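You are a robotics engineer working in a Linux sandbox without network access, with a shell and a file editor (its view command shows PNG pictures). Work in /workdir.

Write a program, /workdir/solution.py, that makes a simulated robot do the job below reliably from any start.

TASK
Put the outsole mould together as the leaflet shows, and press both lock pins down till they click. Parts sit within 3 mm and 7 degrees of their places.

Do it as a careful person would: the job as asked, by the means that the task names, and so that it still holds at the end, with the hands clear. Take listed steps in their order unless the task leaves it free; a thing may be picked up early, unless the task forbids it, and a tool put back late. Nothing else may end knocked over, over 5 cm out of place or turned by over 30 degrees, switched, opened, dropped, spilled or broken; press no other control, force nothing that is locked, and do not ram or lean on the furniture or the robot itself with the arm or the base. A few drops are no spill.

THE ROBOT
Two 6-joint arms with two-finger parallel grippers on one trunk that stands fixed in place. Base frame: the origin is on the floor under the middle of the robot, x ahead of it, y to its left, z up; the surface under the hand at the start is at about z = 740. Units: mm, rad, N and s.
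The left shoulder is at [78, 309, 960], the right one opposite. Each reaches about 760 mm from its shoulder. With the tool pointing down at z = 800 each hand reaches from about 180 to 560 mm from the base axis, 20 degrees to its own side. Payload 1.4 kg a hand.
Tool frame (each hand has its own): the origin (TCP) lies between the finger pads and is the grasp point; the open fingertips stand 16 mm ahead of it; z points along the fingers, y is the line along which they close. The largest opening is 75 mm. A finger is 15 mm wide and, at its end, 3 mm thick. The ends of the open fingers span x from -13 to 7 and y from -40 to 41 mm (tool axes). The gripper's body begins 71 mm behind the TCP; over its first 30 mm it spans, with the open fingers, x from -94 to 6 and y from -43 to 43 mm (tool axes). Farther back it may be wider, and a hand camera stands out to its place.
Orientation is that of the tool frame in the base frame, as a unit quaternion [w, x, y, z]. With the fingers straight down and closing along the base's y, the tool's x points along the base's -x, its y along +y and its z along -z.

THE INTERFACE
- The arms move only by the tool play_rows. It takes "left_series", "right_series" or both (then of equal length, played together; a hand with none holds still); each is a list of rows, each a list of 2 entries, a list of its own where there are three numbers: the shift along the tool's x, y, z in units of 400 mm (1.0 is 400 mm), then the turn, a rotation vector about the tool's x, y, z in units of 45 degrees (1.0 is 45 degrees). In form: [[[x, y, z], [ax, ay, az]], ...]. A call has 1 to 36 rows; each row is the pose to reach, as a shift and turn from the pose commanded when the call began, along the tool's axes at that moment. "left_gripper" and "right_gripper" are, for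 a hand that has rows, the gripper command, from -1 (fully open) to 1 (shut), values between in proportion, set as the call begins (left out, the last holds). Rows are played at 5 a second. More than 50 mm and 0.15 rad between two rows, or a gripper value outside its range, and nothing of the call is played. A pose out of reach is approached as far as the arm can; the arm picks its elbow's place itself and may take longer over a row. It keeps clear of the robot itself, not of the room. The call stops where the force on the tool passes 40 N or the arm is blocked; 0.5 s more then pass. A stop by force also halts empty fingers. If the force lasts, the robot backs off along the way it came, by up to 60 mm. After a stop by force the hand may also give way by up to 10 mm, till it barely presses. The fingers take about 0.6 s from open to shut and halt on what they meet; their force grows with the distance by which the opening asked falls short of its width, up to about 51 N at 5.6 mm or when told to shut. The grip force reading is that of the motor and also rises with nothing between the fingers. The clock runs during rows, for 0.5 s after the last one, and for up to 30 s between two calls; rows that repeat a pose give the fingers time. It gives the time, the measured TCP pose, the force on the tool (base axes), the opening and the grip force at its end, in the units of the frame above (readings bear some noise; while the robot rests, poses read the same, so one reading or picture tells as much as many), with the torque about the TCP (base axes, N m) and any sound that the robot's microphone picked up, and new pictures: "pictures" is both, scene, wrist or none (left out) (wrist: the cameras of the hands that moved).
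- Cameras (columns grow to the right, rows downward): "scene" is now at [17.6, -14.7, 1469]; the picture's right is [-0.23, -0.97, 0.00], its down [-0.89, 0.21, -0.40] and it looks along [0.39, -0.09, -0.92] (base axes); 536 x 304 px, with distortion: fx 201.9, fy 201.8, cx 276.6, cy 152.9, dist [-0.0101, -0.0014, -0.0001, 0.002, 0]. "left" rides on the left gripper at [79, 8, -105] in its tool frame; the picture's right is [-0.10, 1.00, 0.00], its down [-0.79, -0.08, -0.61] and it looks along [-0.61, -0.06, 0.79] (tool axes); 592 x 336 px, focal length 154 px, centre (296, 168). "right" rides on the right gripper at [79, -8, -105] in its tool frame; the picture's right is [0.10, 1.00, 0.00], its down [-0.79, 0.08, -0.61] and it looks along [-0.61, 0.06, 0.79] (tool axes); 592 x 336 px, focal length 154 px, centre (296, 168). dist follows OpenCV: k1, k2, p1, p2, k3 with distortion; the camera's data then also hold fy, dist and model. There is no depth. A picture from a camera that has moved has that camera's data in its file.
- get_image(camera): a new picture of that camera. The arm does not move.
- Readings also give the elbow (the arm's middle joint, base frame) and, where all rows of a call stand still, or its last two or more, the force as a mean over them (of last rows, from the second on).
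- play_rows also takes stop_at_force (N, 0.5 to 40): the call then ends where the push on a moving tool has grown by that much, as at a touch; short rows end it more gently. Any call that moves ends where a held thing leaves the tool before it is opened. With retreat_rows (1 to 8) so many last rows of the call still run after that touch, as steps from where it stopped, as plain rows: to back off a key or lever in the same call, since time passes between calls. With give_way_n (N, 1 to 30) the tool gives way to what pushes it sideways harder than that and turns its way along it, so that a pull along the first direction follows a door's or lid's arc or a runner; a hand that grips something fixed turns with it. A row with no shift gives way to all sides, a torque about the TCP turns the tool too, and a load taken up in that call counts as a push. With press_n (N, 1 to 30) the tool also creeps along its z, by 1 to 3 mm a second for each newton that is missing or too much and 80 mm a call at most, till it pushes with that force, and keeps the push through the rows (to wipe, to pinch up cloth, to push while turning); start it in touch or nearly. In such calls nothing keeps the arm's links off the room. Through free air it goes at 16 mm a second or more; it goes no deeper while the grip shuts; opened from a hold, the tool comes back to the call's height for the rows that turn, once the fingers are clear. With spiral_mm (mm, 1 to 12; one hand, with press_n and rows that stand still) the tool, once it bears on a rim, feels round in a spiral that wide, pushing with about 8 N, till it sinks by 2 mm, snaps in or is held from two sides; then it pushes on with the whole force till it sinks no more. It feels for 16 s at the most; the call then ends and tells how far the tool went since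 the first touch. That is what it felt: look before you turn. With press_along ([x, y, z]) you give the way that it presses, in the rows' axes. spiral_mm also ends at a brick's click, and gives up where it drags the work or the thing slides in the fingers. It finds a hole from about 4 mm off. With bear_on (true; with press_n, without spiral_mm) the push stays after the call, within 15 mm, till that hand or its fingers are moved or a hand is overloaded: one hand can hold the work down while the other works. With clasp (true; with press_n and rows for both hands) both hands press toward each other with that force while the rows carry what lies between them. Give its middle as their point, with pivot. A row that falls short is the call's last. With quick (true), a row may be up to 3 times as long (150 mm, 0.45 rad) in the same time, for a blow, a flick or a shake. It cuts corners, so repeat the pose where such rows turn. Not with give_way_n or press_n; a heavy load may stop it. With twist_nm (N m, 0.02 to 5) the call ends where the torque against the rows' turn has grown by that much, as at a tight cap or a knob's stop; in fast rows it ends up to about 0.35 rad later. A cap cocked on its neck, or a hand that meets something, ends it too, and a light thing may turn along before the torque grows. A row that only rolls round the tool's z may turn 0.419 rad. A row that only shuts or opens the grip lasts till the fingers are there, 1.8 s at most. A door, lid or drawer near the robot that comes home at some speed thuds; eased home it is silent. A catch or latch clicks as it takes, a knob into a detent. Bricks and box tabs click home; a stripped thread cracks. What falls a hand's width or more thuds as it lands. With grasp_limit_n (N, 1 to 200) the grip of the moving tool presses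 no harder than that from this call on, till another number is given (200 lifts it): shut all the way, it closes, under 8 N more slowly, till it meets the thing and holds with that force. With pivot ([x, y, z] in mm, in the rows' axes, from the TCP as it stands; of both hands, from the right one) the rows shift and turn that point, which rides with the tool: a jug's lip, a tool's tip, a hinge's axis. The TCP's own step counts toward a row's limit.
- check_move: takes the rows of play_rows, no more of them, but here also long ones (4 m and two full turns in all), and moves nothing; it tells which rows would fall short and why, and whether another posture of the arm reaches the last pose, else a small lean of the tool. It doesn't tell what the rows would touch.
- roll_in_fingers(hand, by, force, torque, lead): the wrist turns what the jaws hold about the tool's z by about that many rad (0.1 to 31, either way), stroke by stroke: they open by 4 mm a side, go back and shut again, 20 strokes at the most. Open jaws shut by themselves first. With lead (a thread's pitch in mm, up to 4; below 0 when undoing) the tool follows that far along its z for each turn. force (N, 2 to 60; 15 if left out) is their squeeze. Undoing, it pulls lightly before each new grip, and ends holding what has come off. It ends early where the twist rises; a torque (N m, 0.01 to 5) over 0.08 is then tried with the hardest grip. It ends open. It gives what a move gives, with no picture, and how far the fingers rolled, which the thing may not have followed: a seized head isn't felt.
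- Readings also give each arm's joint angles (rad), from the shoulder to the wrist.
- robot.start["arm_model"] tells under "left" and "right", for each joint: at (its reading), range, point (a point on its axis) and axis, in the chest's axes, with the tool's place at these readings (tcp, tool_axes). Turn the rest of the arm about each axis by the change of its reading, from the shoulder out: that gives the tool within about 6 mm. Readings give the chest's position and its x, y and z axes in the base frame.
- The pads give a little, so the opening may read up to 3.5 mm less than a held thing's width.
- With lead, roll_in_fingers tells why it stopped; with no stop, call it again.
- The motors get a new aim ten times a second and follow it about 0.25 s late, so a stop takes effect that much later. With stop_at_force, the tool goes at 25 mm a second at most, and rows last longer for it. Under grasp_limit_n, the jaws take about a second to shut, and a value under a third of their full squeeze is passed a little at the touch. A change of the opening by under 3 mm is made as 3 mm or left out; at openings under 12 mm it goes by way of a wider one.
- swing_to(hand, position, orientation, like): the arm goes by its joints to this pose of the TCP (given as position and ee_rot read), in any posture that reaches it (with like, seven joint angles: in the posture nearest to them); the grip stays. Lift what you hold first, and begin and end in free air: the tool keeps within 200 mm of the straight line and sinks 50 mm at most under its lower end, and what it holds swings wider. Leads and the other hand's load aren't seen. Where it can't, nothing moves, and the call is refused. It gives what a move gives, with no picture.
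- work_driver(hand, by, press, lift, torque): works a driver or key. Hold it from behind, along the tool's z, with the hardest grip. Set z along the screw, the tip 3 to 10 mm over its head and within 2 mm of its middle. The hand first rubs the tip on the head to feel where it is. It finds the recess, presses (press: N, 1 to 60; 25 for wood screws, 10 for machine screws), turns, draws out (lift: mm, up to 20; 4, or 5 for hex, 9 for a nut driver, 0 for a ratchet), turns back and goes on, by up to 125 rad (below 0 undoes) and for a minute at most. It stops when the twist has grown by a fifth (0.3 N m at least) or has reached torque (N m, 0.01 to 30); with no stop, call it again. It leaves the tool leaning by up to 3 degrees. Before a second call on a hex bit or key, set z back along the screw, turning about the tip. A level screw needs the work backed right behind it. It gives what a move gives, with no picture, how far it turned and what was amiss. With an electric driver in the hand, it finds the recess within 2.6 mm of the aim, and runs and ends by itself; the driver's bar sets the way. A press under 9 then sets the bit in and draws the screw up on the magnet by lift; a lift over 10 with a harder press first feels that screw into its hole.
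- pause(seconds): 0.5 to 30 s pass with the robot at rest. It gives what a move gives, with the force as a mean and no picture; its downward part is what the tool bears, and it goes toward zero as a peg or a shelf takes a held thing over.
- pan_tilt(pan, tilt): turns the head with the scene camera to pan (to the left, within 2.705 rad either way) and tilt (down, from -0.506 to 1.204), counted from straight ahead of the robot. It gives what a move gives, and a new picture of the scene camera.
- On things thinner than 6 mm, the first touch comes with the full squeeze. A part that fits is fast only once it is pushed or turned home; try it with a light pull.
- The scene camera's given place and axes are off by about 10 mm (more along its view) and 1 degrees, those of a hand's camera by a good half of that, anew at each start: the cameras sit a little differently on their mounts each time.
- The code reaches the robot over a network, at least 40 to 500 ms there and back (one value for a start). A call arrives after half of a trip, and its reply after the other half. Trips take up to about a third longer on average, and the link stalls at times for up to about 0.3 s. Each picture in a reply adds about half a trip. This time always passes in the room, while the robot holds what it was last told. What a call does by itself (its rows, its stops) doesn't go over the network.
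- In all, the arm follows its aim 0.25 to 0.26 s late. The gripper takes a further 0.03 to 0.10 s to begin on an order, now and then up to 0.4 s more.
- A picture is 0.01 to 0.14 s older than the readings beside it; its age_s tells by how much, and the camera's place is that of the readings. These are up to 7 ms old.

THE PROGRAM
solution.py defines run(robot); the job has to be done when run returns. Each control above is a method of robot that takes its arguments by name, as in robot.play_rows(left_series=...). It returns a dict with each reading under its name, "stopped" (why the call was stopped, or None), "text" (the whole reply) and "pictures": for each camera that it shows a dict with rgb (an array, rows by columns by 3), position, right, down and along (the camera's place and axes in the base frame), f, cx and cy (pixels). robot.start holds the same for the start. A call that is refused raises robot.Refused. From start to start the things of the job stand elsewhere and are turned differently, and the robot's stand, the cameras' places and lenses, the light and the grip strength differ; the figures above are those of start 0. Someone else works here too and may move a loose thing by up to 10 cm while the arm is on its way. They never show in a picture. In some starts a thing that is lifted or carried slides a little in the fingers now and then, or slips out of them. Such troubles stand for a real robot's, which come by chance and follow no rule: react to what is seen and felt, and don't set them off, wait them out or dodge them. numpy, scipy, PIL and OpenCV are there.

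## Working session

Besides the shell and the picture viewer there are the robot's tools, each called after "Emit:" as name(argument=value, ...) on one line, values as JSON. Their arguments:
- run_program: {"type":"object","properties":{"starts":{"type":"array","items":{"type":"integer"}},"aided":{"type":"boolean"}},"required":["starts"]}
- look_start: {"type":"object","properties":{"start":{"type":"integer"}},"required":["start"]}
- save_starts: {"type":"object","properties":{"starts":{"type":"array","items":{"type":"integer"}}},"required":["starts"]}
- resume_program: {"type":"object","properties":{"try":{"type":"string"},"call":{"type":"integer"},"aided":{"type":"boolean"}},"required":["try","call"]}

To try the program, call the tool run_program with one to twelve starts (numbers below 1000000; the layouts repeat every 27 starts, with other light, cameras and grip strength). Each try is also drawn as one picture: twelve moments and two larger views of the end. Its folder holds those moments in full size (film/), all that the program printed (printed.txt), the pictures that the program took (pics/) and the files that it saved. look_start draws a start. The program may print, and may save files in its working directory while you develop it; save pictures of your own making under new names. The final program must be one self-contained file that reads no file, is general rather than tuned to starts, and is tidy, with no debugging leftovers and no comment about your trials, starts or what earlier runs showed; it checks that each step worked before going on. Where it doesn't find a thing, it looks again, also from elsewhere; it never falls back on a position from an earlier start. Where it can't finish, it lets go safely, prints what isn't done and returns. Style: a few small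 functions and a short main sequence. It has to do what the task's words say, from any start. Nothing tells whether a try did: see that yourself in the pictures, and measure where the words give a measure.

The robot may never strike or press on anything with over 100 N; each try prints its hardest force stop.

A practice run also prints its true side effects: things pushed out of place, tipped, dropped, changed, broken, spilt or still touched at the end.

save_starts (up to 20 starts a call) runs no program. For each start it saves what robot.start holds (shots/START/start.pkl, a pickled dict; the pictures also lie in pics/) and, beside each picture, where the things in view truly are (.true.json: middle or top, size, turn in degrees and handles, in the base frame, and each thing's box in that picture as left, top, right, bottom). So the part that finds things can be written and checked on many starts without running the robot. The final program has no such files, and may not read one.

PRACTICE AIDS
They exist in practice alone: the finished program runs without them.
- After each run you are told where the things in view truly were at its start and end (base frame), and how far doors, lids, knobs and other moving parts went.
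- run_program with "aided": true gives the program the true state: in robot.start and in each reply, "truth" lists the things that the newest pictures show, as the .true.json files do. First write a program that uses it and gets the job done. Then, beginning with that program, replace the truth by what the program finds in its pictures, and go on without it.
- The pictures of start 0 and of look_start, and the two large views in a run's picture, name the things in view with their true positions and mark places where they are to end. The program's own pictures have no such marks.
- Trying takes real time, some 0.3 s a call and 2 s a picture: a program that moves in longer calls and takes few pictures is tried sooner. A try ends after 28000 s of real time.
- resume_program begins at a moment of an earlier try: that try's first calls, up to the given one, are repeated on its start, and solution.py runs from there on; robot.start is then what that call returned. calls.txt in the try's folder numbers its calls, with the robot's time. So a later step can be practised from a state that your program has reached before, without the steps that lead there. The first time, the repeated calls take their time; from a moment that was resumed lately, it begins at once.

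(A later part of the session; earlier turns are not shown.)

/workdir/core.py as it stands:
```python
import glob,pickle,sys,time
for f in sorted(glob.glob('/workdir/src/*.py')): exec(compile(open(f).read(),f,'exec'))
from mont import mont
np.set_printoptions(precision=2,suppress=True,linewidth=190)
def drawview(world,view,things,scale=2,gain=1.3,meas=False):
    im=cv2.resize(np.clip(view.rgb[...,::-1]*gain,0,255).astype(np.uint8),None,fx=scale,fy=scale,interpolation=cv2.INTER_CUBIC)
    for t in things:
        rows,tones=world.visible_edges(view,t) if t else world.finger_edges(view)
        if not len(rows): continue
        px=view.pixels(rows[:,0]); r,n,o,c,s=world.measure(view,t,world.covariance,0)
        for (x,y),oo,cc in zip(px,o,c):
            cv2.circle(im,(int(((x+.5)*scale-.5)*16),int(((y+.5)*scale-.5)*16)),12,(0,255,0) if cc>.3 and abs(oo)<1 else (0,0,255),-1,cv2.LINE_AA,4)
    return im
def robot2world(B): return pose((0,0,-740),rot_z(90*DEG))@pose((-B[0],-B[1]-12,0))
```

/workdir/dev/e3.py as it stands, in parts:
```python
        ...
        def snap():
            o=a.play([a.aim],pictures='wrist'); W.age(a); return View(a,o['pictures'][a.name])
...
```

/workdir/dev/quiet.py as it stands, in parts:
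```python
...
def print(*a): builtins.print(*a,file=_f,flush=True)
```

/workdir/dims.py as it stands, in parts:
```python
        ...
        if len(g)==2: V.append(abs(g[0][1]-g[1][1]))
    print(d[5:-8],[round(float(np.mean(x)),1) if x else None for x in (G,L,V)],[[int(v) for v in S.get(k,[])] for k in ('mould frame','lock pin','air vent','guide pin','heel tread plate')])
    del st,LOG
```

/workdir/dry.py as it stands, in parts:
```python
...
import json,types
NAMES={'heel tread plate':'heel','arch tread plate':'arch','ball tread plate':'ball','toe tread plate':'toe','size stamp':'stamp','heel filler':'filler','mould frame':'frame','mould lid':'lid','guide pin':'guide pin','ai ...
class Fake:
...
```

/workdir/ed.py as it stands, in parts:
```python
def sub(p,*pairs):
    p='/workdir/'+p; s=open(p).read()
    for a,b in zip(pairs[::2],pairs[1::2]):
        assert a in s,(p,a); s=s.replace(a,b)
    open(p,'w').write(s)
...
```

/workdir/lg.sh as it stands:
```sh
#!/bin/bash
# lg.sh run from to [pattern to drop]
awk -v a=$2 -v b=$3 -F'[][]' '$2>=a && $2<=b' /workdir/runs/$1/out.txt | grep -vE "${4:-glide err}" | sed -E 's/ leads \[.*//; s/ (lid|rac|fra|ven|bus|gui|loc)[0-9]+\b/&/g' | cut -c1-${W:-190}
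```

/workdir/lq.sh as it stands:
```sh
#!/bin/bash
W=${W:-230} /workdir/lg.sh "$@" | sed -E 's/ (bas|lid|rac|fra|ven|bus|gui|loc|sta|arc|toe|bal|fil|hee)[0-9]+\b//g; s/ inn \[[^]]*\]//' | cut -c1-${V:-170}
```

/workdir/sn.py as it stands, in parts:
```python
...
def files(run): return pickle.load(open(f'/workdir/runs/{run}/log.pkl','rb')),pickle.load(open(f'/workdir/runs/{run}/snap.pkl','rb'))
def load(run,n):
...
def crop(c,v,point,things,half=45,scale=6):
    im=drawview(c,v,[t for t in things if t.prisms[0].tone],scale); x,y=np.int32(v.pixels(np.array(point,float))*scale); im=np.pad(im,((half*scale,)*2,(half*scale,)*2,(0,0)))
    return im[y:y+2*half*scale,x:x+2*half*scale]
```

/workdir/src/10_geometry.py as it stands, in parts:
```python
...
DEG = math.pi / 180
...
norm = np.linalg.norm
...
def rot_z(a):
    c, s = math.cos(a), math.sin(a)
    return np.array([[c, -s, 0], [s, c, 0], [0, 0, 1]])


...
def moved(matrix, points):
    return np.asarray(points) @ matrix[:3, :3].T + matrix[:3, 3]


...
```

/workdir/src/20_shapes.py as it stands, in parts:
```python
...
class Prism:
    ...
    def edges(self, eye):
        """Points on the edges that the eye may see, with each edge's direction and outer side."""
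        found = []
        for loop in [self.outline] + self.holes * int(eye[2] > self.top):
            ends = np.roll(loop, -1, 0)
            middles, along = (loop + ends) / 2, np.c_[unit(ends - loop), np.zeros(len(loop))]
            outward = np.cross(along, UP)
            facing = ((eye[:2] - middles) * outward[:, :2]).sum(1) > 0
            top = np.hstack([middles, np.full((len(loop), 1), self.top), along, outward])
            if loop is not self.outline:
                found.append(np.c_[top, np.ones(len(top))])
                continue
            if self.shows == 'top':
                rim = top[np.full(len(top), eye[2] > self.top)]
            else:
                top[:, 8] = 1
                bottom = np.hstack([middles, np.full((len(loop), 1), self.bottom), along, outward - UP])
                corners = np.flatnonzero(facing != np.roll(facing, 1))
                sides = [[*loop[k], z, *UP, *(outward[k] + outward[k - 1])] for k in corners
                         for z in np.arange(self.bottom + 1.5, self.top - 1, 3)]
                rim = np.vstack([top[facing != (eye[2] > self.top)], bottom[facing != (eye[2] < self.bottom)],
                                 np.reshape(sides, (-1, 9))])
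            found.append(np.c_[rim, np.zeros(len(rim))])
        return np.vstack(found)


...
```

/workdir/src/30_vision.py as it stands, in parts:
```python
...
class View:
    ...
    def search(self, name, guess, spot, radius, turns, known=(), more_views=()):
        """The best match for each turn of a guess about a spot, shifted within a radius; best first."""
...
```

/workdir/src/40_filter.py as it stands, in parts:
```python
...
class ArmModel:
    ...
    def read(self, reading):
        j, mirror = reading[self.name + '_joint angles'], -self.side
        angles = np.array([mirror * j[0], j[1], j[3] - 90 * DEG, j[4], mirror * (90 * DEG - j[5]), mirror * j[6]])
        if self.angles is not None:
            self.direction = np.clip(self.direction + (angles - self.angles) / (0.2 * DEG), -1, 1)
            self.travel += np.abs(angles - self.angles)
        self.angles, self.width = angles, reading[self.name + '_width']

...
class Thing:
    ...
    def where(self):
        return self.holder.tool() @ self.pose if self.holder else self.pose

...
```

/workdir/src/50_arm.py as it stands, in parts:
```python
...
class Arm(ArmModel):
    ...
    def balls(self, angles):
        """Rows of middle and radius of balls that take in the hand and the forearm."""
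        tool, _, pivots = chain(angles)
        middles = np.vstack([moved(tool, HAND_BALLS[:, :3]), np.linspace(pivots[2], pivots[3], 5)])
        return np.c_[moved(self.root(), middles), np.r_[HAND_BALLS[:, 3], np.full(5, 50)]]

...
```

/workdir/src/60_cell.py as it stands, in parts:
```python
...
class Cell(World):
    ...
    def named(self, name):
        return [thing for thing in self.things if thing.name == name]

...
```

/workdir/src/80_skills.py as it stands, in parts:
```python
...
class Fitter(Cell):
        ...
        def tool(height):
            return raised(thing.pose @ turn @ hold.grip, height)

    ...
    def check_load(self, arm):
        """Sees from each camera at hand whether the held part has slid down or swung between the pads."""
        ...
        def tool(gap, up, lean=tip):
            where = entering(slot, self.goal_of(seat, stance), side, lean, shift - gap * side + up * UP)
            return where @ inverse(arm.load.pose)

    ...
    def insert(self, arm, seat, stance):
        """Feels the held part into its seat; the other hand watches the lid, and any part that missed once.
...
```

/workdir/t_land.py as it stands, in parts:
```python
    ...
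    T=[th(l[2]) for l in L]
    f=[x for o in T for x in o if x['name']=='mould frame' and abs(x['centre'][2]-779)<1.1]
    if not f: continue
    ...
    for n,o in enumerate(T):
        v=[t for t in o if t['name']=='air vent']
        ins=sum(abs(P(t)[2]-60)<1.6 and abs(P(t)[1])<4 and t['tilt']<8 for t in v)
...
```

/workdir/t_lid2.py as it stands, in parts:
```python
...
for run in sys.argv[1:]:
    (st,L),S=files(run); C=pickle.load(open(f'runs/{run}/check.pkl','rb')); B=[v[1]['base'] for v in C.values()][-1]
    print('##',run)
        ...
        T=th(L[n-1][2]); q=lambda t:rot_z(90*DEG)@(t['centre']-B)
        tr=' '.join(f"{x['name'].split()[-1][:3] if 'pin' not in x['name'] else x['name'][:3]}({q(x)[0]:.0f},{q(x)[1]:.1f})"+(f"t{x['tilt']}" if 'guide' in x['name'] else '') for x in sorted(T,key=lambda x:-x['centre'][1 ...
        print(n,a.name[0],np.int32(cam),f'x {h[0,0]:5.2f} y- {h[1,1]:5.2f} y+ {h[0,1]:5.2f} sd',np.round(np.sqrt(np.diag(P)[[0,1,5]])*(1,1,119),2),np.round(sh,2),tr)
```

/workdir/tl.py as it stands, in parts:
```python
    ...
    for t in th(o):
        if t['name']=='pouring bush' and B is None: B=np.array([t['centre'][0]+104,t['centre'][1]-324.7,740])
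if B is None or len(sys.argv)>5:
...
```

```bash
cd /workdir; cat sn.py; cat t_gap.py | head -30; cat > t_meet.py <<'E'
from sn import *
run='075_start13'
(st,L),S=files(run)
c,a,v=load(run,610)
r,l=c.arms
for n in (611,612,613,614,616,619,620,621,622,623,628,633):
    o=L[n-1][2]
    if 'refused' in o: continue
    r.read(o); l.read(o)
    m,t=r.balls(r.angles)[:,None],l.balls(l.angles)
    g=norm((m-t)[...,:3],axis=2)-(m+t)[...,3]
    i,j=np.unravel_index(g.argmin(),g.shape)
    print(n,L[n-1][0],'gap',round(g.min()),i,j,np.round(m[i,0]),np.round(t[j]),'R',np.round(r.tool()[:3,3]),np.round(r.angles,2),'L',np.round(l.tool()[:3,3]),np.round(l.angles,2))
print(np.round(g))
E
python3 t_meet.py; grep -h "== watch" runs/07[2-5]*/out.txt | cut -c1-100 | sed 's/array//' | head -80
```

```text
from core import *
import core,functools
class Fake:
    Refused=Exception
    def __init__(s,st): s.start=st
@functools.lru_cache(2)
def files(run): return pickle.load(open(f'/workdir/runs/{run}/log.pkl','rb')),pickle.load(open(f'/workdir/runs/{run}/snap.pkl','rb'))
def load(run,n):
    (st,L),S=files(run); S=S[n]; c=[x for x in (globals().get('Fitter'),globals().get('Cell')) if x][0](Fake(st)); A={a.name:a for a in c.arms}
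    for t in list(c.things): c.remove(t)
    for name,where,h in S['things']:
        t=c.add(name,where.copy(),np.zeros(6)); t.holder=A.get(h)
        if h: A[h].load=t
    c.base=c.things[0]; c.covariance=np.float64(S['cov'])
    for h,d in S['arms'].items():
        A[h].__dict__.update({k:({kk:vv.copy() for kk,vv in v.items()} if k=='errors' else v) for k,v in d.items()}); A[h].aim=A[h].angles
    a=A[S['arm']]; c.arm=a
    return c,a,View(a,L[n-1][2]['pictures'][a.name])
def ortho(v,M,z,w,h,res):
    u,t=np.meshgrid((np.arange(int(w*res))+.5)/res-w/2,-((np.arange(int(h*res))+.5)/res-h/2))
    P=moved(M,np.stack([u,t,np.full_like(u,z)],-1)); return np.clip(sampled(v.rgb,v.pixels(P))[...,::-1]*150/np.exp(v.arm.table_light),0,255).astype(np.uint8)
def crop(c,v,point,things,half=45,scale=6):
    im=drawview(c,v,[t for t in things if t.prisms[0].tone],scale); x,y=np.int32(v.pixels(np.array(point,float))*scale); im=np.pad(im,((half*scale,)*2,(half*scale,)*2,(0,0)))
    return im[y:y+2*half*scale,x:x+2*half*scale]
from sn import *
K=pickle.load(open('runs/057_start2/kin.pkl','rb')); c,a,v=load('057_start2',168); print(a.name)
for n in (170,172,174):
    for A in c.arms: A.angles=[k for k in K if k[1]==A.name and k[0]<=n][-1][3]
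    r,l=c.arms; m,t=r.balls(r.angles)[:,None],l.balls(l.angles); G=norm((m-t)[...,:3],axis=2)-(m+t)[...,3]; print(n,G.min(),np.unravel_index(G.argmin(),G.shape),r.angles,l.angles)
print(np.round(r.balls(r.angles))); print(np.round(l.balls(l.angles)))
for k in K[:6]: print(k[0],k[1],k[2],k[3])
611 play_rows gap 470 2 3 [ 523. -167.  328.   68.] [-22. -24. 223.  35.] R [ 507. -185.  231.] [-0.61  0.01  0.28  1.21  0.   -0.01] L [-66.   1. 108.] [-0.29  0.7  -0.15  1.01 -0.1  -1.33]
612 play_rows gap 34 0 3 [  -2. -110.  240.   20.] [-22. -24. 223.  35.] R [  -9. -106.  233.] [ 1.08  0.43 -0.13  0.81 -0.71  0.87] L [-67.   0. 108.] [-0.29  0.7  -0.15  1.01 -0.1  -1.33]
613 swing_to gap 34 0 3 [  -3. -110.  240.   20.] [-22. -24. 223.  35.] R [  -9. -106.  234.] [ 1.08  0.43 -0.13  0.81 -0.71  0.87] L [-67.   0. 108.] [-0.29  0.7  -0.15  1.01 -0.1  -1.33]
614 play_rows gap 35 0 3 [  -1. -111.  240.   20.] [-22. -24. 223.  35.] R [  -7. -107.  233.] [ 1.08  0.43 -0.14  0.82 -0.71  0.87] L [-67.   0. 108.] [-0.29  0.7  -0.15  1.01 -0.1  -1.33]
616 play_rows gap 37 0 3 [   0. -111.  241.   20.] [-22. -24. 223.  35.] R [  -6. -108.  235.] [ 1.08  0.43 -0.14  0.83 -0.71  0.87] L [-67.   0. 108.] [-0.29  0.7  -0.15  1.01 -0.1  -1.33]
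619 swing_to gap 37 0 3 [   2. -111.  242.   20.] [-22. -24. 222.  35.] R [  -5. -108.  235.] [ 1.08  0.43 -0.15  0.85 -0.71  0.87] L [-67.  -0. 107.] [-0.29  0.71 -0.15  1.01 -0.1  -1.33]
620 pause gap 37 0 3 [   2. -111.  242.   20.] [-21. -25. 222.  35.] R [  -5. -108.  235.] [ 1.08  0.43 -0.15  0.85 -0.71  0.87] L [-66.  -0. 107.] [-0.29  0.71 -0.15  1.01 -0.1  -1.33]
621 swing_to gap 37 0 3 [   2. -111.  242.   20.] [-22. -24. 223.  35.] R [  -5. -108.  235.] [ 1.08  0.43 -0.15  0.85 -0.71  0.87] L [-66.  -0. 108.] [-0.29  0.7  -0.15  1.01 -0.1  -1.33]
622 play_rows gap 34 1 3 [   0. -127.  277.   45.] [-22. -25. 232.  35.] R [  -5. -108.  235.] [ 1.08  0.43 -0.15  0.85 -0.71  0.87] L [-66.  -1. 116.] [-0.29  0.69 -0.16  1.04 -0.1  -1.33]
623 play_rows gap 39 0 3 [   2. -112.  257.   20.] [-22. -25. 232.  35.] R [  -5. -109.  250.] [ 1.08  0.42 -0.2   0.9  -0.71  0.87] L [-66.  -1. 116.] [-0.29  0.69 -0.16  1.04 -0.1  -1.33]
628 play_rows gap 39 0 3 [   3. -112.  268.   20.] [-23. -26. 238.  35.] R [  -4. -109.  261.] [ 1.08  0.42 -0.25  0.95 -0.71  0.87] L [-67.  -2. 123.] [-0.29  0.68 -0.17  1.06 -0.1  -1.33]
633 play_rows gap 41 0 3 [   6. -113.  275.   20.] [-23. -26. 248.  35.] R [  -2. -110.  268.] [ 1.08  0.42 -0.28  0.99 -0.71  0.86] L [-67.  -2. 133.] [-0.28  0.67 -0.19  1.09 -0.1  -1.33]
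[[153. 118. 101.  41. 113. 197. 160. 135. 129. 142.]
 [162. 124.  98.  43.  99. 146. 111.  91.  92. 113.]
 [195. 153. 117.  71. 102.  90.  60.  50.  63.  94.]
 [239. 208. 191. 144. 197. 149. 140. 149. 174. 210.]
 [275. 232. 194. 153. 173.  82.  71.  82. 112. 154.]
 [496. 467. 447. 382. 440. 354. 360. 374. 396. 425.]
 [453. 421. 397. 334. 385. 294. 299. 313. 337. 367.]
 [414. 378. 349. 291. 333. 234. 238. 253. 278. 311.]
 [381. 341. 306. 255. 285. 176. 178. 193. 221. 258.]
 [354. 311. 268. 227. 241. 121. 120. 136. 167. 208.]]
[452] == watch [(([148., -40., 180.]), 56, 299, 76, 60)]
[497] == watch [(([38., -133., 162.]), 65, 295, 89, 60)]
[539] == watch [(([176., -36., 159.]), 42, 266, 79, 60)]
[580] == watch [(([13., -128., 162.]), 63, 293, 90, 60)]
[657] == watch [(([14., -65., 159.]), 46, 266, 85, 60)]
[752] == watch [(([1., -35., 152.]), 50, 266, 89, 60)]
[575] == watch [(([-147., -50., 179.]), 63, 281, 75, 60)]
[615] == watch [(([69., -114., 163.]), 59, 299, 87, 60)]
[654] == watch [(([160., -72., 158.]), 45, 268, 82, 60)]
[695] == watch [(([22., -127., 162.]), 58, 300, 86, 59)]
[330] == watch [(([6., -71., 113.]), 44, 256, 89, 60)]
[491] == watch [(([-60., -210., 192.]), 69, 359, 73, 60)]
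[511] == watch [(([-61., -210., 190.]), 71, 367, 72, 60)]
[566] == watch [(([84., -94., 162.]), 62, 286, 68, 60)]
[617] == watch [(([-74., -76., 160.]), 58, 302, 90, 60)]
[654] == watch [(([-28., -129., 188.]), 43, 286, 89, 50)]
[731] == watch [(([-7., -16., 153.]), 51, 272, 80, 60)]
[793] == watch [(([-12., -59., 153.]), 55, 257, 89, 60)]
[456] == watch [(([48., -162., 215.]), 46, 322, 72, 50)]
[505] == watch [(([12., -124., 188.]), 47, 291, 84, 50)]
[545] == watch [(([179., -91., 164.]), 64, 293, 83, 60)]
[582] == watch [(([-1., -148., 200.]), 58, 321, 67, 50)]
[645] == watch [(([14., -67., 152.]), 43, 258, 88, 60)]
[546] == watch [(([-150., -31., 179.]), 61, 286, 79, 60)]
[588] == watch [(([73., -105., 159.]), 66, 276, 88, 60)]
[637] == watch [(([-88., -43., 162.]), 59, 285, 88, 60)]
[682] == watch [(([28., -75., 157.]), 41, 246, 72, 60)]
[756] == watch [(([-22., -60., 158.]), 50, 287, 83, 60)]
[863] == watch [(([-229., -67., 151.]), 53, 256, 90, 60)]
[252] == watch [(([-54., -135., 119.]), 58, 283, 65, 60)]
[269] == watch [(([-55., -136., 117.]), 59, 288, 66, 60)]
[287] == watch [(([-55., -136., 116.]), 64, 287, 65, 59)]
[345] == watch [(([-57., -93., 113.]), 44, 253, 66, 60)]
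[360] == watch [(([-58., -95., 111.]), 45, 255, 65, 60)]
[544] == watch [(([146., -57., 178.]), 48, 294, 71, 60)]
[598] == watch [(([51., -124., 162.]), 60, 292, 86, 60)]
[653] == watch [(([175., -52., 158.]), 44, 265, 71, 60)]
[696] == watch [(([2., -133., 164.]), 59, 292, 86, 60)]
[258] == watch [(([-82., -111., 117.]), 52, 289, 52, 60)]
[276] == watch [(([-82., -113., 116.]), 51, 290, 51, 60)]
[291] == watch [(([-82., -114., 115.]), 59, 295, 51, 59)]
[351] == watch [(([-123., -107., 130.]), 54, 317, 37, 60)]
[366] == watch [(([-123., -108., 127.]), 54, 317, 38, 60)]
[382] == watch [(([-123., -109., 126.]), 60, 320, 37, 60)]
[442] == watch [(([-62., -90., 115.]), 42, 258, 62, 60)]
[619] == watch [(([10., -168., 215.]), 42, 323, 87, 50)]
[675] == watch [(([25., -119., 187.]), 42, 294, 87, 50)]
[715] == watch [(([187., -82., 165.]), 64, 296, 78, 60)]
[760] == watch [(([-9., -152., 198.]), 68, 324, 86, 50)]
[848] == watch [(([187., -59., 138.]), 43, 236, 70, 60)]
[926] == watch [(([-18., -72., 152.]), 52, 265, 83, 60)]
[307] == watch [(([-31., -124., 108.]), 48, 265, 87, 59)]
[325] == watch [(([-32., -125., 108.]), 59, 287, 89, 59)]
[568] == watch [(([146., -44., 179.]), 51, 295, 76, 60)]
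[618] == watch [(([36., -132., 161.]), 61, 294, 89, 60)]
[654] == watch [(([176., -38., 160.]), 43, 267, 79, 60)]
[693] == watch [(([11., -128., 163.]), 64, 293, 90, 60)]
[758] == watch [(([17., -67., 154.]), 45, 265, 86, 60)]
[848] == watch [(([-1., -35., 155.]), 50, 265, 89, 60)]
[1040] == watch [(([44., -61., 151.]), 56, 267, 90, 59)]
[517] == watch [(([-146., -49., 177.]), 64, 281, 74, 60)]
[567] == watch [(([73., -56., 154.]), 40, 267, 73, 60)]
[628] == watch [(([156., -73., 156.]), 45, 268, 81, 60)]
[671] == watch [(([20., -123., 162.]), 56, 298, 85, 60)]
[766] == watch [(([1., -35., 154.]), 53, 252, 87, 60)]
[838] == watch [(([-203., -88., 155.]), 48, 250, 89, 60)]
[244] == watch [(([-81., -121., 119.]), 58, 282, 56, 60)]
[264] == watch [(([-82., -123., 119.]), 70, 299, 57, 60)]
[451] == watch [(([144., -55., 177.]), 46, 293, 71, 60)]
[499] == watch [(([52., -128., 159.]), 62, 293, 86, 59)]
[549] == watch [(([165., -105., 161.]), 60, 292, 90, 60)]
[587] == watch [(([26., -121., 162.]), 60, 292, 69, 60)]
[740] == watch [(([226., -66., 153.]), 46, 263, 76, 60)]
[850] == watch [(([-208., -85., 153.]), 45, 253, 88, 60)]
[544] == watch [(([20., -57., 115.]), 43, 261, 86, 60)]
[557] == watch [(([22., -57., 113.]), 50, 269, 85, 60)]
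[576] == watch [(([19., -51., 128.]), 46, 262, 85, 60)]
[594] == watch [(([20., -52., 126.]), 44, 269, 85, 60)]
[611] == watch [(([15., -69., 132.]), 46, 262, 75, 60)]
[630] == watch [(([12., -68., 134.]), 43, 262, 75, 60)]
```

```bash
cd /workdir; grep -n "=====" runs/075_start10/out.txt | cut -c1-80 | sed -n 12,20p; V=200 ./lq.sh 075_start10 500 720 'glide|urge|creep' | head -150
```

```text
352:[465] ===== done filler [-53. -0.8 38.6] yaw -0.1 up [-0.1 -0.1] true err [0
353:[465] ===== 6 guide pin t 1046.9
392:[508] ===== done guide pin [94. -0. 12.] yaw -0.0 up [-0. -0.] true err [-0.
393:[508] ===== 7 guide pin t 1126.3
595:[728] ===== done guide pin [-94. 0. 12.] yaw -0.0 up [-0. -0.] true err [-0.
596:[728] ===== 8 frame t 1553.4
648:[791] ===== done frame [-0. -0. 28.] yaw -0.0 up [-0. -0.] true err [-0.3 -0
649:[791] ===== 9 lid t 1685.1
692:[837] ===== done lid [-0. -0. 50.] yaw -0.0 up [-0. -0.] true err [-0.3 1.8 
[501] look l [89. -3. 64.] q3 -0.5 | guide pin [93.3 -0.1 11.6] up [-0.1 0.3] yaw 45.1 err [-1. 0.1 -0.9]
[501] == sunk True [-0.7 -0.1 -0.4] true err [-1. 0.1 -0.9] yaw -44 tilt 1
[502]  grip 16.9 moved [0. 0. 0.] w 17.2 T [89.2 -3.5 64.2]
[505] look l [89. -4. 95.] q3 -0.5 | 
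[508] look r [86. 15. 112.] q3 -0.1 | 
[508] == seated True guide pin [93.4 -0.7 11.6] yaw 45.1 up [1.3 1.2] true err [-0.3 -0.1 -0.9] yaw -44 tilt 0
[508] ===== done guide pin [94. -0. 12.] yaw -0.0 up [-0. -0.] true err [-0.3 -0. -0.5] yaw -44 tilt 0
[508] ===== 7 guide pin t 1126.3
[508] == plan guide pin [-325.4 69.4 14.1] yaw 90.1 up [0.1 -0.1] true err [-0.6 -0.6 -0.4] yaw 0 tilt 0 | l c3.9 w10 p30/30 y90/75 o22 tilt0.00 -> guide pin [-94. 0. 12.] 0.0s
[511] look l [-330. 64. 103.] q3 -0.4 | 
[514] look l [-326. 64. 85.] q3 -0.3 | 
[517] look l [-325. 65. 68.] q3 -0.3 | 
[520]  grip 0 moved [0. 0.3 0.7] w 8.6 T [-325.1 65.3 68.4]
[521] look l [-325. 65. 68.] q3 -0.3 | guide pin [-325.3 69.2 13.9] up [-0. -0.] yaw 90.3 err [-0.6 -0.8 -0.6]
[523] look l [-325. 65. 97.] q3 -0.4 | guide pin [-325.3 69.7 43.9] up [0.2 0.2] yaw 90.1 err [-0.5 -1.1 9.4]
[523] == feel guide pin [-0.3 -1. ] 12 0 goal [-94. 0. 12.]
[525] look l [-96. -8. 110.] q3 0.2 | guide pin [-92.3 7.4 59. ] up [-3.2 -11.4] yaw 75.2 err [-0.1 -2. 8.9]
[528] look l [-96. -8. 91.] q3 0.2 | guide pin [-92. 6.9 39.9] up [-2.9 -10.9] yaw 75.2 err [-0.6 -2.3 8.8]
[533] look l [-94. -4. 89.] q3 0.2 | guide pin [-89.9 12. 37.7] up [-3.5 -12.5] yaw 75.0 err [-0.9 -2. 8.5]
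[538] look l [-94. -4. 89.] q3 0.2 | guide pin [-89.7 12.3 37.6] up [-3.5 -12.6] yaw 75.0 err [-0.7 -1.7 8.4]
[542] look l [-98. -16. 65.] q3 -0.1 | guide pin [-97.1 -14.7 11.3] up [0.7 2.8] yaw 74.8 err [-6. -19.3 -4.2]
[542] == sunk False [-3.1 -14.7 -0.7] true err [-6. -19.3 -4.2] yaw -11 tilt 65
[543] == feel guide pin [0.3 1. ] 12 0 goal [-94. 0. 12.]
[544] == watch [(array([20., -57., 115.]), 43, 261, 86, 60)]
[547] look r [21. -56. 114.] q3 0.3 | guide pin [-98.1 -10. 35.7] up [3.1 11.2] yaw 75.2 err [-4.9 -18.6 0.6]
[548] look l [-97. -4. 88.] q3 -0.6 | guide pin [-98.4 -10.8 34.7] up [3.4 11.5] yaw 75.0 err [-5.1 -19.3 -0.5]
[551] look l [-95. -2. 83.] q3 -0.6 | guide pin [-96.2 -8.6 29.8] up [3.1 11.7] yaw 74.9 err [-5. -19. -0.3]
[555] look r [22. -57. 113.] q3 0.3 | guide pin [-101.6 -8.5 5.2] up [0.7 1.7] yaw 75.4 err [-5.5 -19.6 -8.3]
[556] look l [-102. -11. 60.] q3 -0.1 | guide pin [-101.6 -8.1 6.8] up [0.7 1.6] yaw 75.5 err [-5.6 -19.3 -6.7]
[556] == sunk False [-7.6 -8.1 -5.2] true err [-5.6 -19.3 -6.7] yaw -11 tilt 71
[557] == feel guide pin [-0.3 -1. ] 12 0 goal [-94. 0. 12.]
[557] == watch [(array([22., -57., 113.]), 50, 269, 85, 60)]
[560] look r [22. -57. 113.] q3 0.3 | guide pin [-97.6 4.4 37.6] up [-3.5 -12.7] yaw 75.5 err [-4.6 -16.7 -9.6]
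[561] look l [-102. -12. 88.] q3 0.2 | guide pin [-97.4 4.4 37.4] up [-3.6 -12.9] yaw 75.4 err [-4.4 -16.7 -10.8]
[561] == slid [-1.9 0. 0.9] [0.1 -2.7 0. ] guide pin [-97.4 4.4 37.4] up [-3.6 -12.9] yaw 75.4 err [-4.4 -16.7 -10.8]
[566] look l [-95. -6. 85.] q3 0.1 | guide pin [-91.1 8.8 33.5] up [-3.3 -11.7] yaw 74.8 err [-5. -16.8 -9.6]
[570] look r [22. -57. 112.] q3 0.3 | guide pin [-106.8 -43.9 8.7] up [3.1 8.4] yaw 74.7 err [-5.6 -19.8 -4.2]
[571] look l [-105. -41. 62.] q3 -0.2 | guide pin [-106.8 -44.5 8.1] up [3.1 8.5] yaw 74.7 err [-5.6 -20.4 -4.7]
[571] == sunk False [-12.8 -44.5 -3.9] true err [-5.6 -20.4 -4.7] yaw -11 tilt 67
[572] == feel guide pin [0.3 1. ] 8 1.5 goal [-94. 0. 12.]
[575] look l [-97. -3. 111.] q3 -0.6 | guide pin [-99.2 -9.6 55.9] up [3.4 12.3] yaw 75.1 err [-5.8 -21.7 -7.3]
[575] == slid [3.8 -0. 0.4] [0.1 4.6 -0. ] guide pin [-99.2 -9.6 55.9] up [3.4 12.3] yaw 75.1 err [-5.8 -21.7 -7.3]
[576] == watch [(array([19., -51., 128.]), 46, 262, 85, 60)]
[579] look r [20. -50. 128.] q3 0.2 | guide pin [-102.4 -14.3 35.7] up [3.4 12.2] yaw 75.2 err [-6. -22.4 -7.5]
[580] look l [-101. -8. 91.] q3 -0.4 | guide pin [-102.5 -13.7 36. ] up [3.3 12.2] yaw 75.2 err [-6.3 -21.8 -8.2]
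[580] == slid [1.9 -0. -1.4] [0.1 3.1 -0. ] guide pin [-102.5 -13.7 36. ] up [3.3 12.2] yaw 75.2 err [-6.3 -21.8 -8.2]
[585] look l [-96. -8. 84.] q3 -0.2 | guide pin [-97.3 -10.1 29. ] up [2.2 8.3] yaw 74.9 err [-6.5 -21.1 -8.8]
[588] look l [-97. -6. 86.] q3 -0.3 | guide pin [-98.3 -7.9 31.3] up [2.1 8.5] yaw 75.1 err [-6.5 -21.8 -9.5]
[592] look r [20. -52. 126.] q3 0.2 | guide pin [-106.5 -19.9 -1.5] up [1.3 4.3] yaw 75.2 err [-6.1 -21.8 -12. ]
[593] look l [-106. -21. 54.] q3 0.0 | guide pin [-106. -19.1 -0.6] up [1.3 4.2] yaw 75.2 err [-5.7 -21.1 -11.2]
[593] == sunk False [-12. -19.1 -12.6] true err [-5.7 -21.1 -11.2] yaw -13 tilt 79
[594] == feel guide pin [-0.3 -1. ] 12 -1.5 goal [-94. 0. 12.]
[594] == watch [(array([20., -52., 126.]), 44, 269, 85, 60)]
[597] look r [20. -52. 125.] q3 0.2 | guide pin [-95.9 6.8 39.5] up [-3. -11.5] yaw 75.1 err [-4.6 -16.7 -15.6]
[598] look l [-100. -10. 92.] q3 0.3 | guide pin [-96.1 7. 39.4] up [-3.1 -11.4] yaw 75.1 err [-4.9 -16.4 -15.7]
[601] look l [-98. -9. 83.] q3 0.3 | guide pin [-94.1 7.3 30.3] up [-3.2 -10.7] yaw 75.0 err [-4.9 -16.9 -16.8]
[605] look r [20. -53. 125.] q3 0.2 | guide pin [-104.4 -26.2 -1.7] up [1.9 5.1] yaw 74.7 err [-7.7 -20.7 -13.3]
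[606] look l [-103. -27. 54.] q3 0.0 | guide pin [-103.7 -26.2 -1.3] up [1.9 5. ] yaw 74.7 err [-7.1 -20.7 -12.9]
[606] == sunk False [-9.7 -26.2 -13.3] true err [-7.1 -20.7 -12.9] yaw -14 tilt 83
[607] == feel guide pin [0.3 1. ] 12 -1.5 goal [-94. 0. 12.]
[610] look l [-92. -3. 113.] q3 -0.5 | guide pin [-94.3 -7.9 58.1] up [3.2 11.5] yaw 74.9 err [-7. -22.3 -10. ]
[611] == watch [(array([15., -69., 132.]), 46, 262, 75, 60)]
[614] look r [14. -68. 132.] q3 0.4 | guide pin [-95.8 -12.4 43.6] up [4.5 17.7] yaw 75.2 err [-7. -23.8 -7.3]
[615] look l [-92. -3. 96.] q3 -0.4 | guide pin [-96. -12.7 42.6] up [4.4 17.3] yaw 75.6 err [-7.1 -24.3 -8.3]
[615] == slid [3.6 0.3 -3.5] [-0.2 5.8 -0.3] guide pin [-96. -12.7 42.6] up [4.4 17.3] yaw 75.6 err [-7.1 -24.3 -8.3]
[620] look l [-92. -4. 85.] q3 -0.2 | guide pin [-94.6 -7.9 31.1] up [3.2 11.3] yaw 74.8 err [-7.4 -23.5 -11. ]
[624] look r [14. -69. 131.] q3 0.4 | guide pin [-102.8 -23.8 -0.9] up [1.7 4.9] yaw 74.8 err [-6.3 -21.4 -13.5]
[625] look l [-103. -26. 52.] q3 0.2 | guide pin [-103.4 -24.4 -1.4] up [1.7 5.1] yaw 74.9 err [-6.9 -22. -14. ]
[625] == sunk False [-9.4 -24.4 -13.4] true err [-6.9 -22. -14. ] yaw -15 tilt 88
[626] == feel guide pin [0.3 1. ] 12 1.5 goal [-94. 0. 12.]
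[629] look l [-95. -3. 113.] q3 -0.3 | guide pin [-97.2 -7.1 59. ] up [3.3 11.3] yaw 75.0 err [-7.9 -23.6 -11. ]
[630] == watch [(array([12., -68., 134.]), 43, 262, 75, 60)]
[633] look r [12. -68. 134.] q3 0.4 | guide pin [-99. -7.9 40.5] up [2.8 11.4] yaw 75.0 err [-7.9 -23.4 -10.6]
[634] look l [-97. -3. 94.] q3 -0.2 | guide pin [-98.7 -7.6 40.5] up [2.6 11.2] yaw 75.5 err [-6.8 -23.2 -10.5]
[639] look l [-94. -5. 84.] q3 -0.2 | guide pin [-96.6 -9.3 30.9] up [3.2 11.7] yaw 74.8 err [-7.4 -22.6 -10.3]
[644] look l [-95. -1. 87.] q3 -0.2 | guide pin [-96.9 -5.3 33.6] up [2.7 11.4] yaw 75.1 err [-7.8 -22.8 -10.5]
[648] look r [12. -69. 132.] q3 0.4 | guide pin [-107.1 -20.1 0.7] up [1.6 4.3] yaw 74.9 err [-7.6 -21. -12.9]
[649] look l [-106. -23. 54.] q3 0.1 | guide pin [-107.1 -20.4 0.9] up [1.6 4.3] yaw 75.0 err [-7.6 -21.3 -12.7]
[649] == sunk False [-13.1 -20.4 -11.1] true err [-7.6 -21.3 -12.7] yaw -16 tilt 88
[650] TROUBLE the guide pin does not go in
[650] == recover 8.6
[657] look l [-281. -48. 71.] q3 0.5 | guide pin [-280.9 -42. 18.5] up [0.2 0. ] yaw 75.0 err [-7.1 -20.9 -14. ]
[660]  grip 16.6 moved [0.1 0.7 0.3] w 16.5 T [-280.1 -54.6 43. ]
[663] look l [-280. -53. 73.] q3 0.5 | 
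[665] look l [-280. -24. 67.] q3 -0.3 | 
[665]  recognise [-273. -31. 0.] guide pin@-22:0.67 guide pin@163:0.66 guide pin@-0:0.54 -> guide pin [-278.8 -55.2 5. ] yaw 75.0 up [14.8 55.3] true err [1. 1.4 -0.1] yaw -16 tilt 90
[667] look l [-407. -73. 62.] q3 -0.3 | 
[667]  recognise [-404. -125. 0.] lock pin@-13:0.56 lock pin@73:0.38 lock pin@72:0.33 -> lock pin [-394.5 -74.7 10.1] yaw -100.0 up [-9.9 -56.4] true err [-0.2 -0.2 0. ] yaw -10 tilt 90
[667] == plan guide pin [-278.9 -56. 4.9] yaw -109.6 up [13.8 55.6] true err [0.4 0.7 -0.2] yaw -16 tilt 90 | l c15.3 w10 p10/10 y76/120 o22 tilt0.00 -> None [-126. -229. 5.] 4.6s
[669] look l [-272. -13. 53.] q3 -0.3 | 
[674] look l [-267. -13. 36.] q3 -0.3 | 
[676] look l [-268. -14. 20.] q3 -0.3 | 
[679]  grip 0 moved [-0.1 0.1 0.7] w 8.9 T [-267.6 -13.5 20.5]
[680] look l [-268. -14. 20.] q3 -0.3 | guide pin [-278.5 -57.2 4.4] up [14.3 55.5] yaw -47.9 err [-1. -0.6 -0.6]
[682] look l [-268. -17. 47.] q3 -0.3 | guide pin [-278.6 -59.9 32.2] up [14.2 55.5] yaw -88.2 err [-0. -1.3 -0.1]
[685] look l [-148. -190. 39.] q3 0.5 | guide pin [-125.7 -228.9 23.8] up [-28.4 49.8] yaw -32.6 err [0.4 -0.1 -0.3]
[688]  grip 16.9 moved [0.1 -0. -0. ] w 16.8 T [-149.1 -191. 20.2]
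[691] look l [-149. -190. 50.] q3 0.5 | 
[691] == plan guide pin [-126.5 -230. 4.3] yaw -51.9 up [-28.9 49.5] true err [0.3 -0.2 -1.2] yaw 30 tilt 90 | l c12.1 w10 p-31/60 y120/75 o22 tilt-0.00 -> guide pin [-94. 0. 12.] 0.3s
[693] look l [-142. -203. 52.] q3 0.0 | 
[696] look l [-143. -204. 35.] q3 0.0 | 
[700] look l [-143. -202. 18.] q3 0.0 | 
[703]  grip 0 moved [-0.1 -0.4 -0.4] w 8.9 T [-143.1 -202. 17.4]
[704] look l [-143. -201. 18.] q3 0.0 | guide pin [-126.7 -229.2 4.2] up [-29.1 49.3] yaw -55.1 err [0. 0.5 -1.6]
[706] look l [-143. -202. 47.] q3 0.0 | guide pin [-126.7 -229.5 33.4] up [-29.1 49.3] yaw -64.2 err [0. 0.1 -1.4]
[706] == feel guide pin [0.3 1. ] 12 0 goal [-94. 0. 12.]
[708] look l [-101. -16. 93.] q3 0.4 | guide pin [-99.1 -9.5 58.7] up [2.8 12.3] yaw 75.5 err [-0.1 0.5 0.6]
[711] look l [-100. -15. 77.] q3 0.4 | guide pin [-98.3 -8.4 42.4] up [2.8 11.6] yaw 75.4 err [-0.2 0.2 0.3]
[714] look l [-98. -16. 65.] q3 0.4 | guide pin [-95.8 -9.4 30.2] up [3. 11.4] yaw 75.0 err [0.4 1.1 0.1]
[717] look l [-98. -15. 68.] q3 0.4 | guide pin [-95.6 -7.7 32.9] up [2.9 11.3] yaw 74.8 err [0.5 0.7 -0.2]
```

```bash
cd /workdir; grep -n "^\[52[1358]\] look\|^\[54[278]\] look" runs/075_start10/out.txt | cut -c1-170; cat > t_c.py <<'E'
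from sn import *
run=sys.argv[1]; ims=[]
for n in map(int,sys.argv[2:]):
    c,a,v=load(run,n); h=a if a.load else a.other; t=h.load
    ims.append(crop(c,v,moved(t.where(),t.middle),[t],50,4))
while len(ims)%4: ims.append(ims[0]*0)
cv2.imwrite('v/c.png',np.vstack([np.hstack(ims[i:i+4]) for i in range(0,len(ims),4)]))
E
python3 t_c.py 075_start10 521 523 525 528 533 542 547 548
```

```text
403:[521] look l [-325. 65. 68.] inn [-0. -0.2 -0.3] bas100 lid74 rac95 gui71 loc59 q3 -0.3 | guide pin [-325.3 69.2 13.9] up [-0. -0.] yaw 90.3 err [-0.6 -0.8 -0.6]
405:[523] look l [-325. 65. 97.] inn [0.2 -0. -0.3] bas99 lid88 rac96 gui74 loc58 q3 -0.4 | guide pin [-325.3 69.7 43.9] up [0.2 0.2] yaw 90.1 err [-0.5 -1.1 9.4]
407:[525] look l [-96. -8. 110.] inn [0.1 0.6 1.5] bas85 lid96 rac80 gui78 gui80 fra79 sta82 arc84 hee85 toe79 bal81 fil73 q3 0.2 | guide pin [-92.3 7.4 59. ] up [-3.2 -1
409:[528] look l [-96. -8. 91.] inn [0.1 -0.1 -1. ] bas84 lid86 rac82 gui79 gui78 fra77 sta87 arc83 hee85 toe70 bal79 fil70 q3 0.2 | guide pin [-92. 6.9 39.9] up [-2.9 -1
422:[542] look l [-98. -16. 65.] inn [0.1 0.1 0.1] bas88 lid83 rac84 gui77 gui28 fra72 sta90 arc82 hee82 toe80 bal85 fil70 q3 -0.1 | guide pin [-97.1 -14.7 11.3] up [0.7 
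428:[547] look r [21. -56. 114.] inn [0.4 0.3 0.7] bas65 lid42 rac54 gui80 gui37 fra67 sta94 arc68 hee58 toe67 bal76 fil53 q3 0.3 | guide pin [-98.1 -10. 35.7] up [3.1 11
429:[548] look l [-97. -4. 88.] inn [0.1 -0.1 -0.7] bas94 lid100 rac80 gui77 gui10 fra79 sta89 arc79 hee80 toe80 bal86 fil74 q3 -0.6 | guide pin [-98.4 -10.8 34.7] up [3.
```

View /workdir/v/c.png

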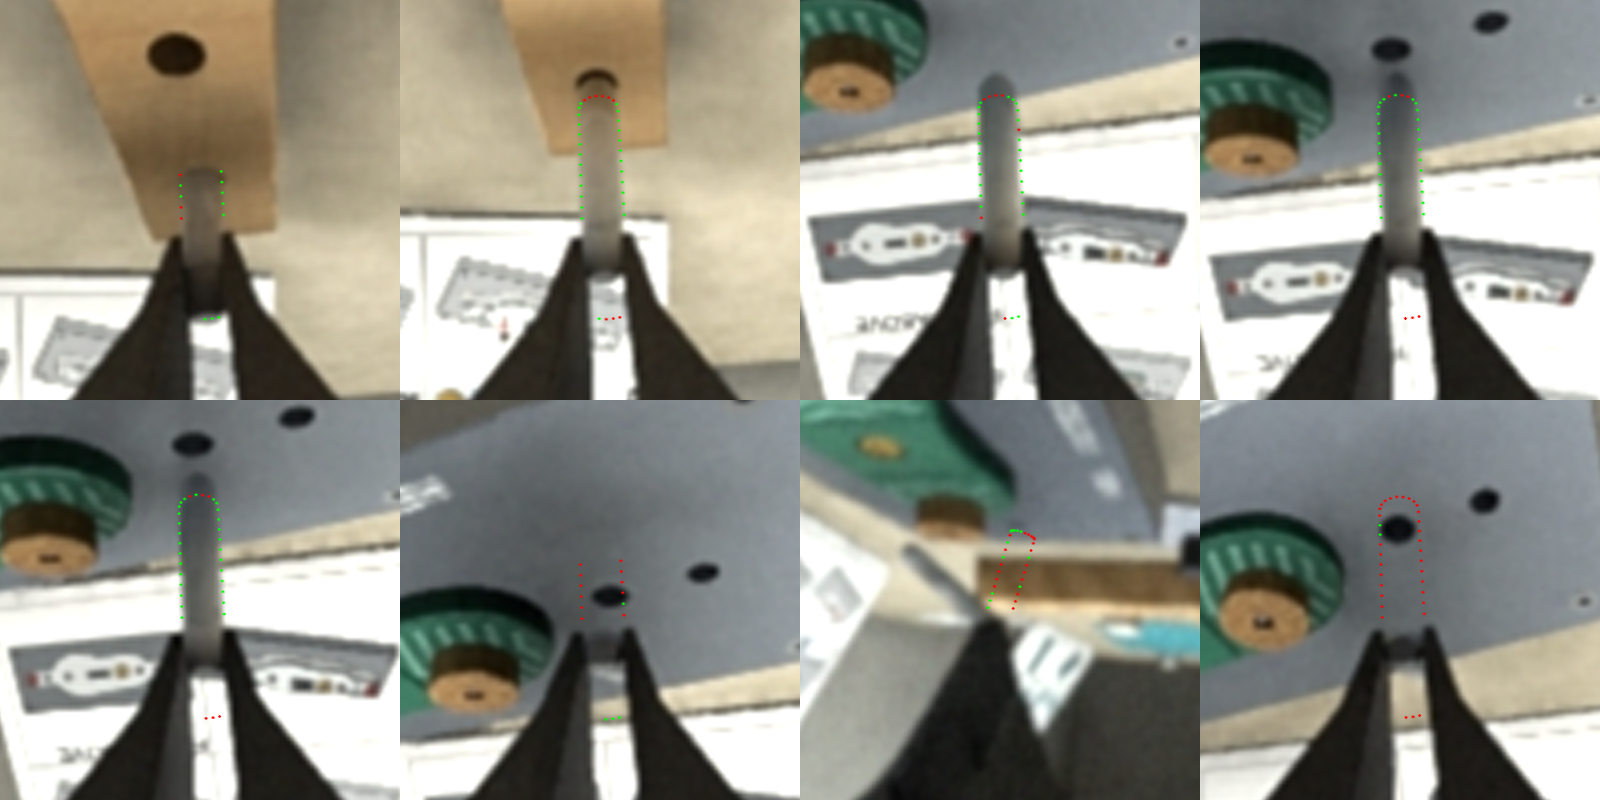

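```bash
cd /workdir; cat > t_c2.py <<'E'
from sn import *
run=sys.argv[1]; ims=[]
for n in map(int,sys.argv[2:]):
    c,a,v=load(run,n); t=min(c.named('guide pin'),key=lambda t:norm(t.where()[:3,3]-a.tool()[:3,3]))
    ims.append(crop(c,v,moved(t.where(),t.middle),[],40,5))
while len(ims)%4: ims.append(ims[0]*0)
cv2.imwrite('v/c.png',np.vstack([np.hstack(ims[i:i+4]) for i in range(0,len(ims),4)]))
E
python3 t_c2.py 075_start10 669 676 682 685 691 696 706 708
```

```text
(no output)
```

View /workdir/v/c.png

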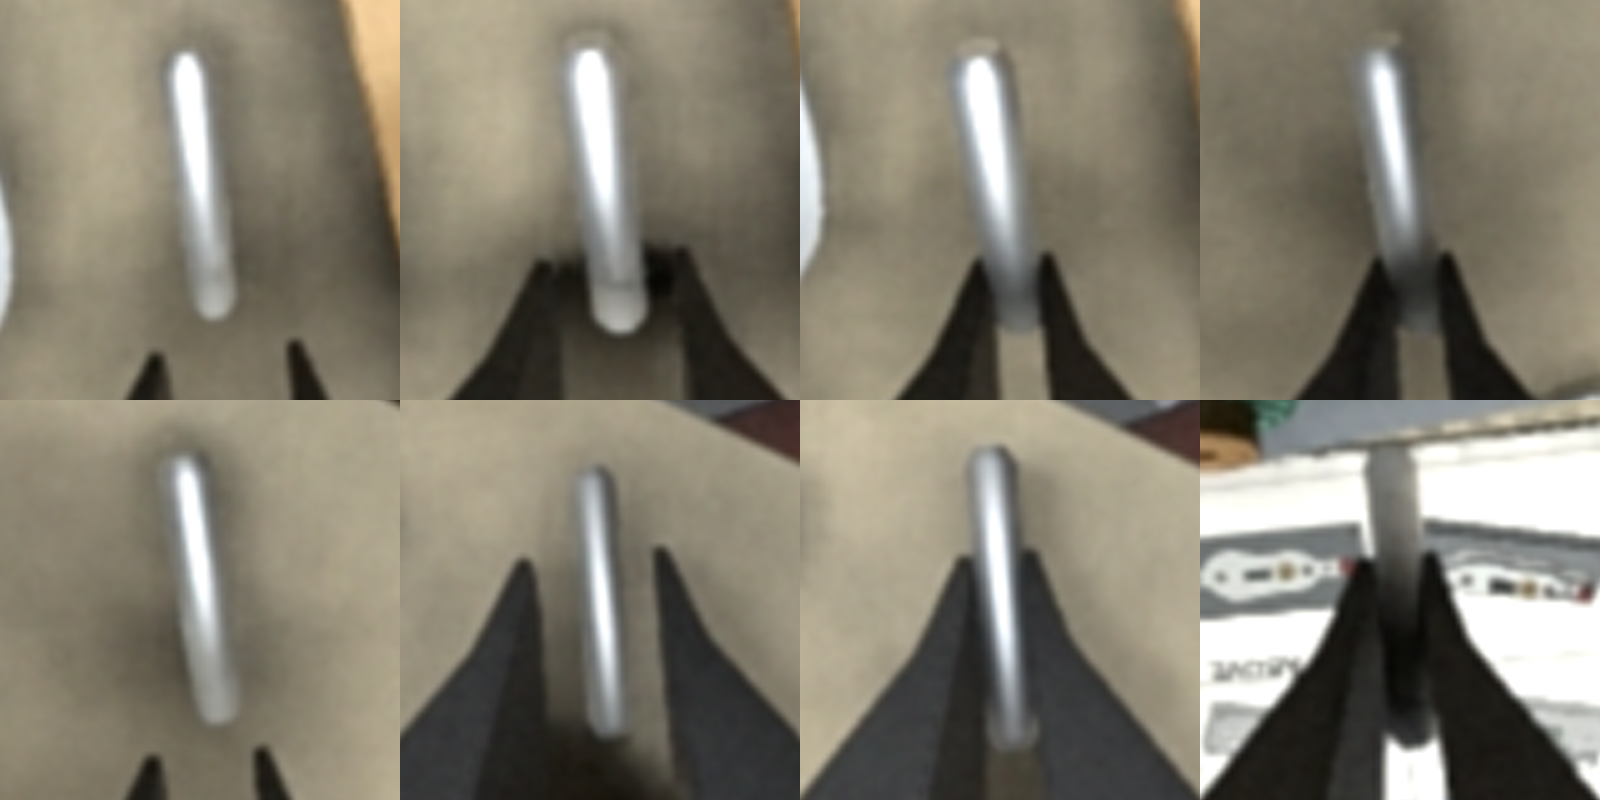

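```bash
cd /workdir; cat core.py ed.py; cat > t_sl.py <<'E'
# replays check_load on pictures with a held part; prints error before/after
from sn import *
import glob,re
def th(o):
    t=o.get('truth') or []
    return t['things'] if isinstance(t,dict) else t
NAMES={'heel tread plate':'heel','arch tread plate':'arch','ball tread plate':'ball','toe tread plate':'toe','size stamp':'stamp','heel filler':'filler','mould frame':'frame','mould lid':'lid','guide pin':'guide pin','air vent':'vent','pouring bush':'bush','lock pin':'lock pin'}
for d in sorted(glob.glob('runs/'+sys.argv[1])):
    run=d[5:]
    if not os.path.exists(d+'/snap.pkl'): continue
    (st,L),S=files(run); B=[v[1]['base'] for v in pickle.load(open(d+'/check.pkl','rb')).values()][-1]
    out=''
    for n in sorted(S):
        H=[(nm,h) for nm,_,h in S[n]['things'] if h]
        if not H or not re.search(sys.argv[2],H[0][0]): continue
        c,a,v=load(run,n); h=a if a.load else a.other; t=h.load
        c.watchers=[] if h is a else [a]
        T=[(rot_z(90*DEG)@(x['centre']-B),x) for x in th(L[n-1][2]) if NAMES.get(x['name'])==t.name]
        if not T: continue
        def err():
            m=moved(t.where(),t.middle); return min((m-p for p,x in T),key=norm)
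        e0=err(); c.picture=lambda arm:v
        sh=[]; o=c.observe
        def obs(view,things,*a_,**k):
            r=o(view,things,*a_,**k)
            if t in things: sh.append(round(float(r[0][things.index(t)])*100))
            return r
        c.observe=obs; c.arm=h
        c.check_load(h)
        e1=err()
        if norm(e0)>3 or norm(e1)>3: out+=f'\n  {n}{a.name[0]} {t.name} {np.round(e0)}->{np.round(e1)} {sh}\n'
        else: out+=f' {sh[0]}'+('!' if len(sh)>1+len(c.watchers) else '')
    print(run,out.replace('\n\n','\n'))
E
python3 - <<'E'
import sys; sys.path.insert(0,'/workdir')
from ed import sub
sub('/workdir/src/20_shapes.py',"for z in np.arange(self.bottom + 1.5, self.top - 1, 3)]","for z in np.arange(self.bottom + 1.5, self.top - 1, max((self.top - self.bottom) / 8, 3))]")
E
time python3 t_sl.py '07[45]*' 'guide' | cut -c1-200
```

```text
import glob,pickle,sys,time
for f in sorted(glob.glob('/workdir/src/*.py')): exec(compile(open(f).read(),f,'exec'))
from mont import mont
np.set_printoptions(precision=2,suppress=True,linewidth=190)
def drawview(world,view,things,scale=2,gain=1.3,meas=False):
    im=cv2.resize(np.clip(view.rgb[...,::-1]*gain,0,255).astype(np.uint8),None,fx=scale,fy=scale,interpolation=cv2.INTER_CUBIC)
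    for t in things:
        rows,tones=world.visible_edges(view,t) if t else world.finger_edges(view)
        if not len(rows): continue
        px=view.pixels(rows[:,0]); r,n,o,c,s=world.measure(view,t,world.covariance,0)
        for (x,y),oo,cc in zip(px,o,c):
            cv2.circle(im,(int(((x+.5)*scale-.5)*16),int(((y+.5)*scale-.5)*16)),12,(0,255,0) if cc>.3 and abs(oo)<1 else (0,0,255),-1,cv2.LINE_AA,4)
    return im
def robot2world(B): return pose((0,0,-740),rot_z(90*DEG))@pose((-B[0],-B[1]-12,0))
def sub(p,*pairs):
    p='/workdir/'+p; s=open(p).read()
    for a,b in zip(pairs[::2],pairs[1::2]):
        assert a in s,(p,a); s=s.replace(a,b)
    open(p,'w').write(s)
def between(p,a,b,new):
    p='/workdir/'+p; s=open(p).read(); i=s.index(a); j=s.index(b,i) if b else len(s); open(p,'w').write(s[:i]+new+s[j:])Traceback (most recent call last):
  File "<stdin>", line 3, in <module>
  File "/workdir/ed.py", line 2, in sub
    p='/workdir/'+p; s=open(p).read()
                       ~~~~^^^
FileNotFoundError: [Errno 2] No such file or directory: '/workdir//workdir/src/20_shapes.py'
Traceback (most recent call last):
  File "/workdir/t_sl.py", line 10, in <module>
    if not os.path.exists(d+'/snap.pkl'): continue
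           ^^
NameError: name 'os' is not defined. Did you forget to import 'os'?

real	0m0.710s
user	0m0.743s
sys	0m0.101s
```

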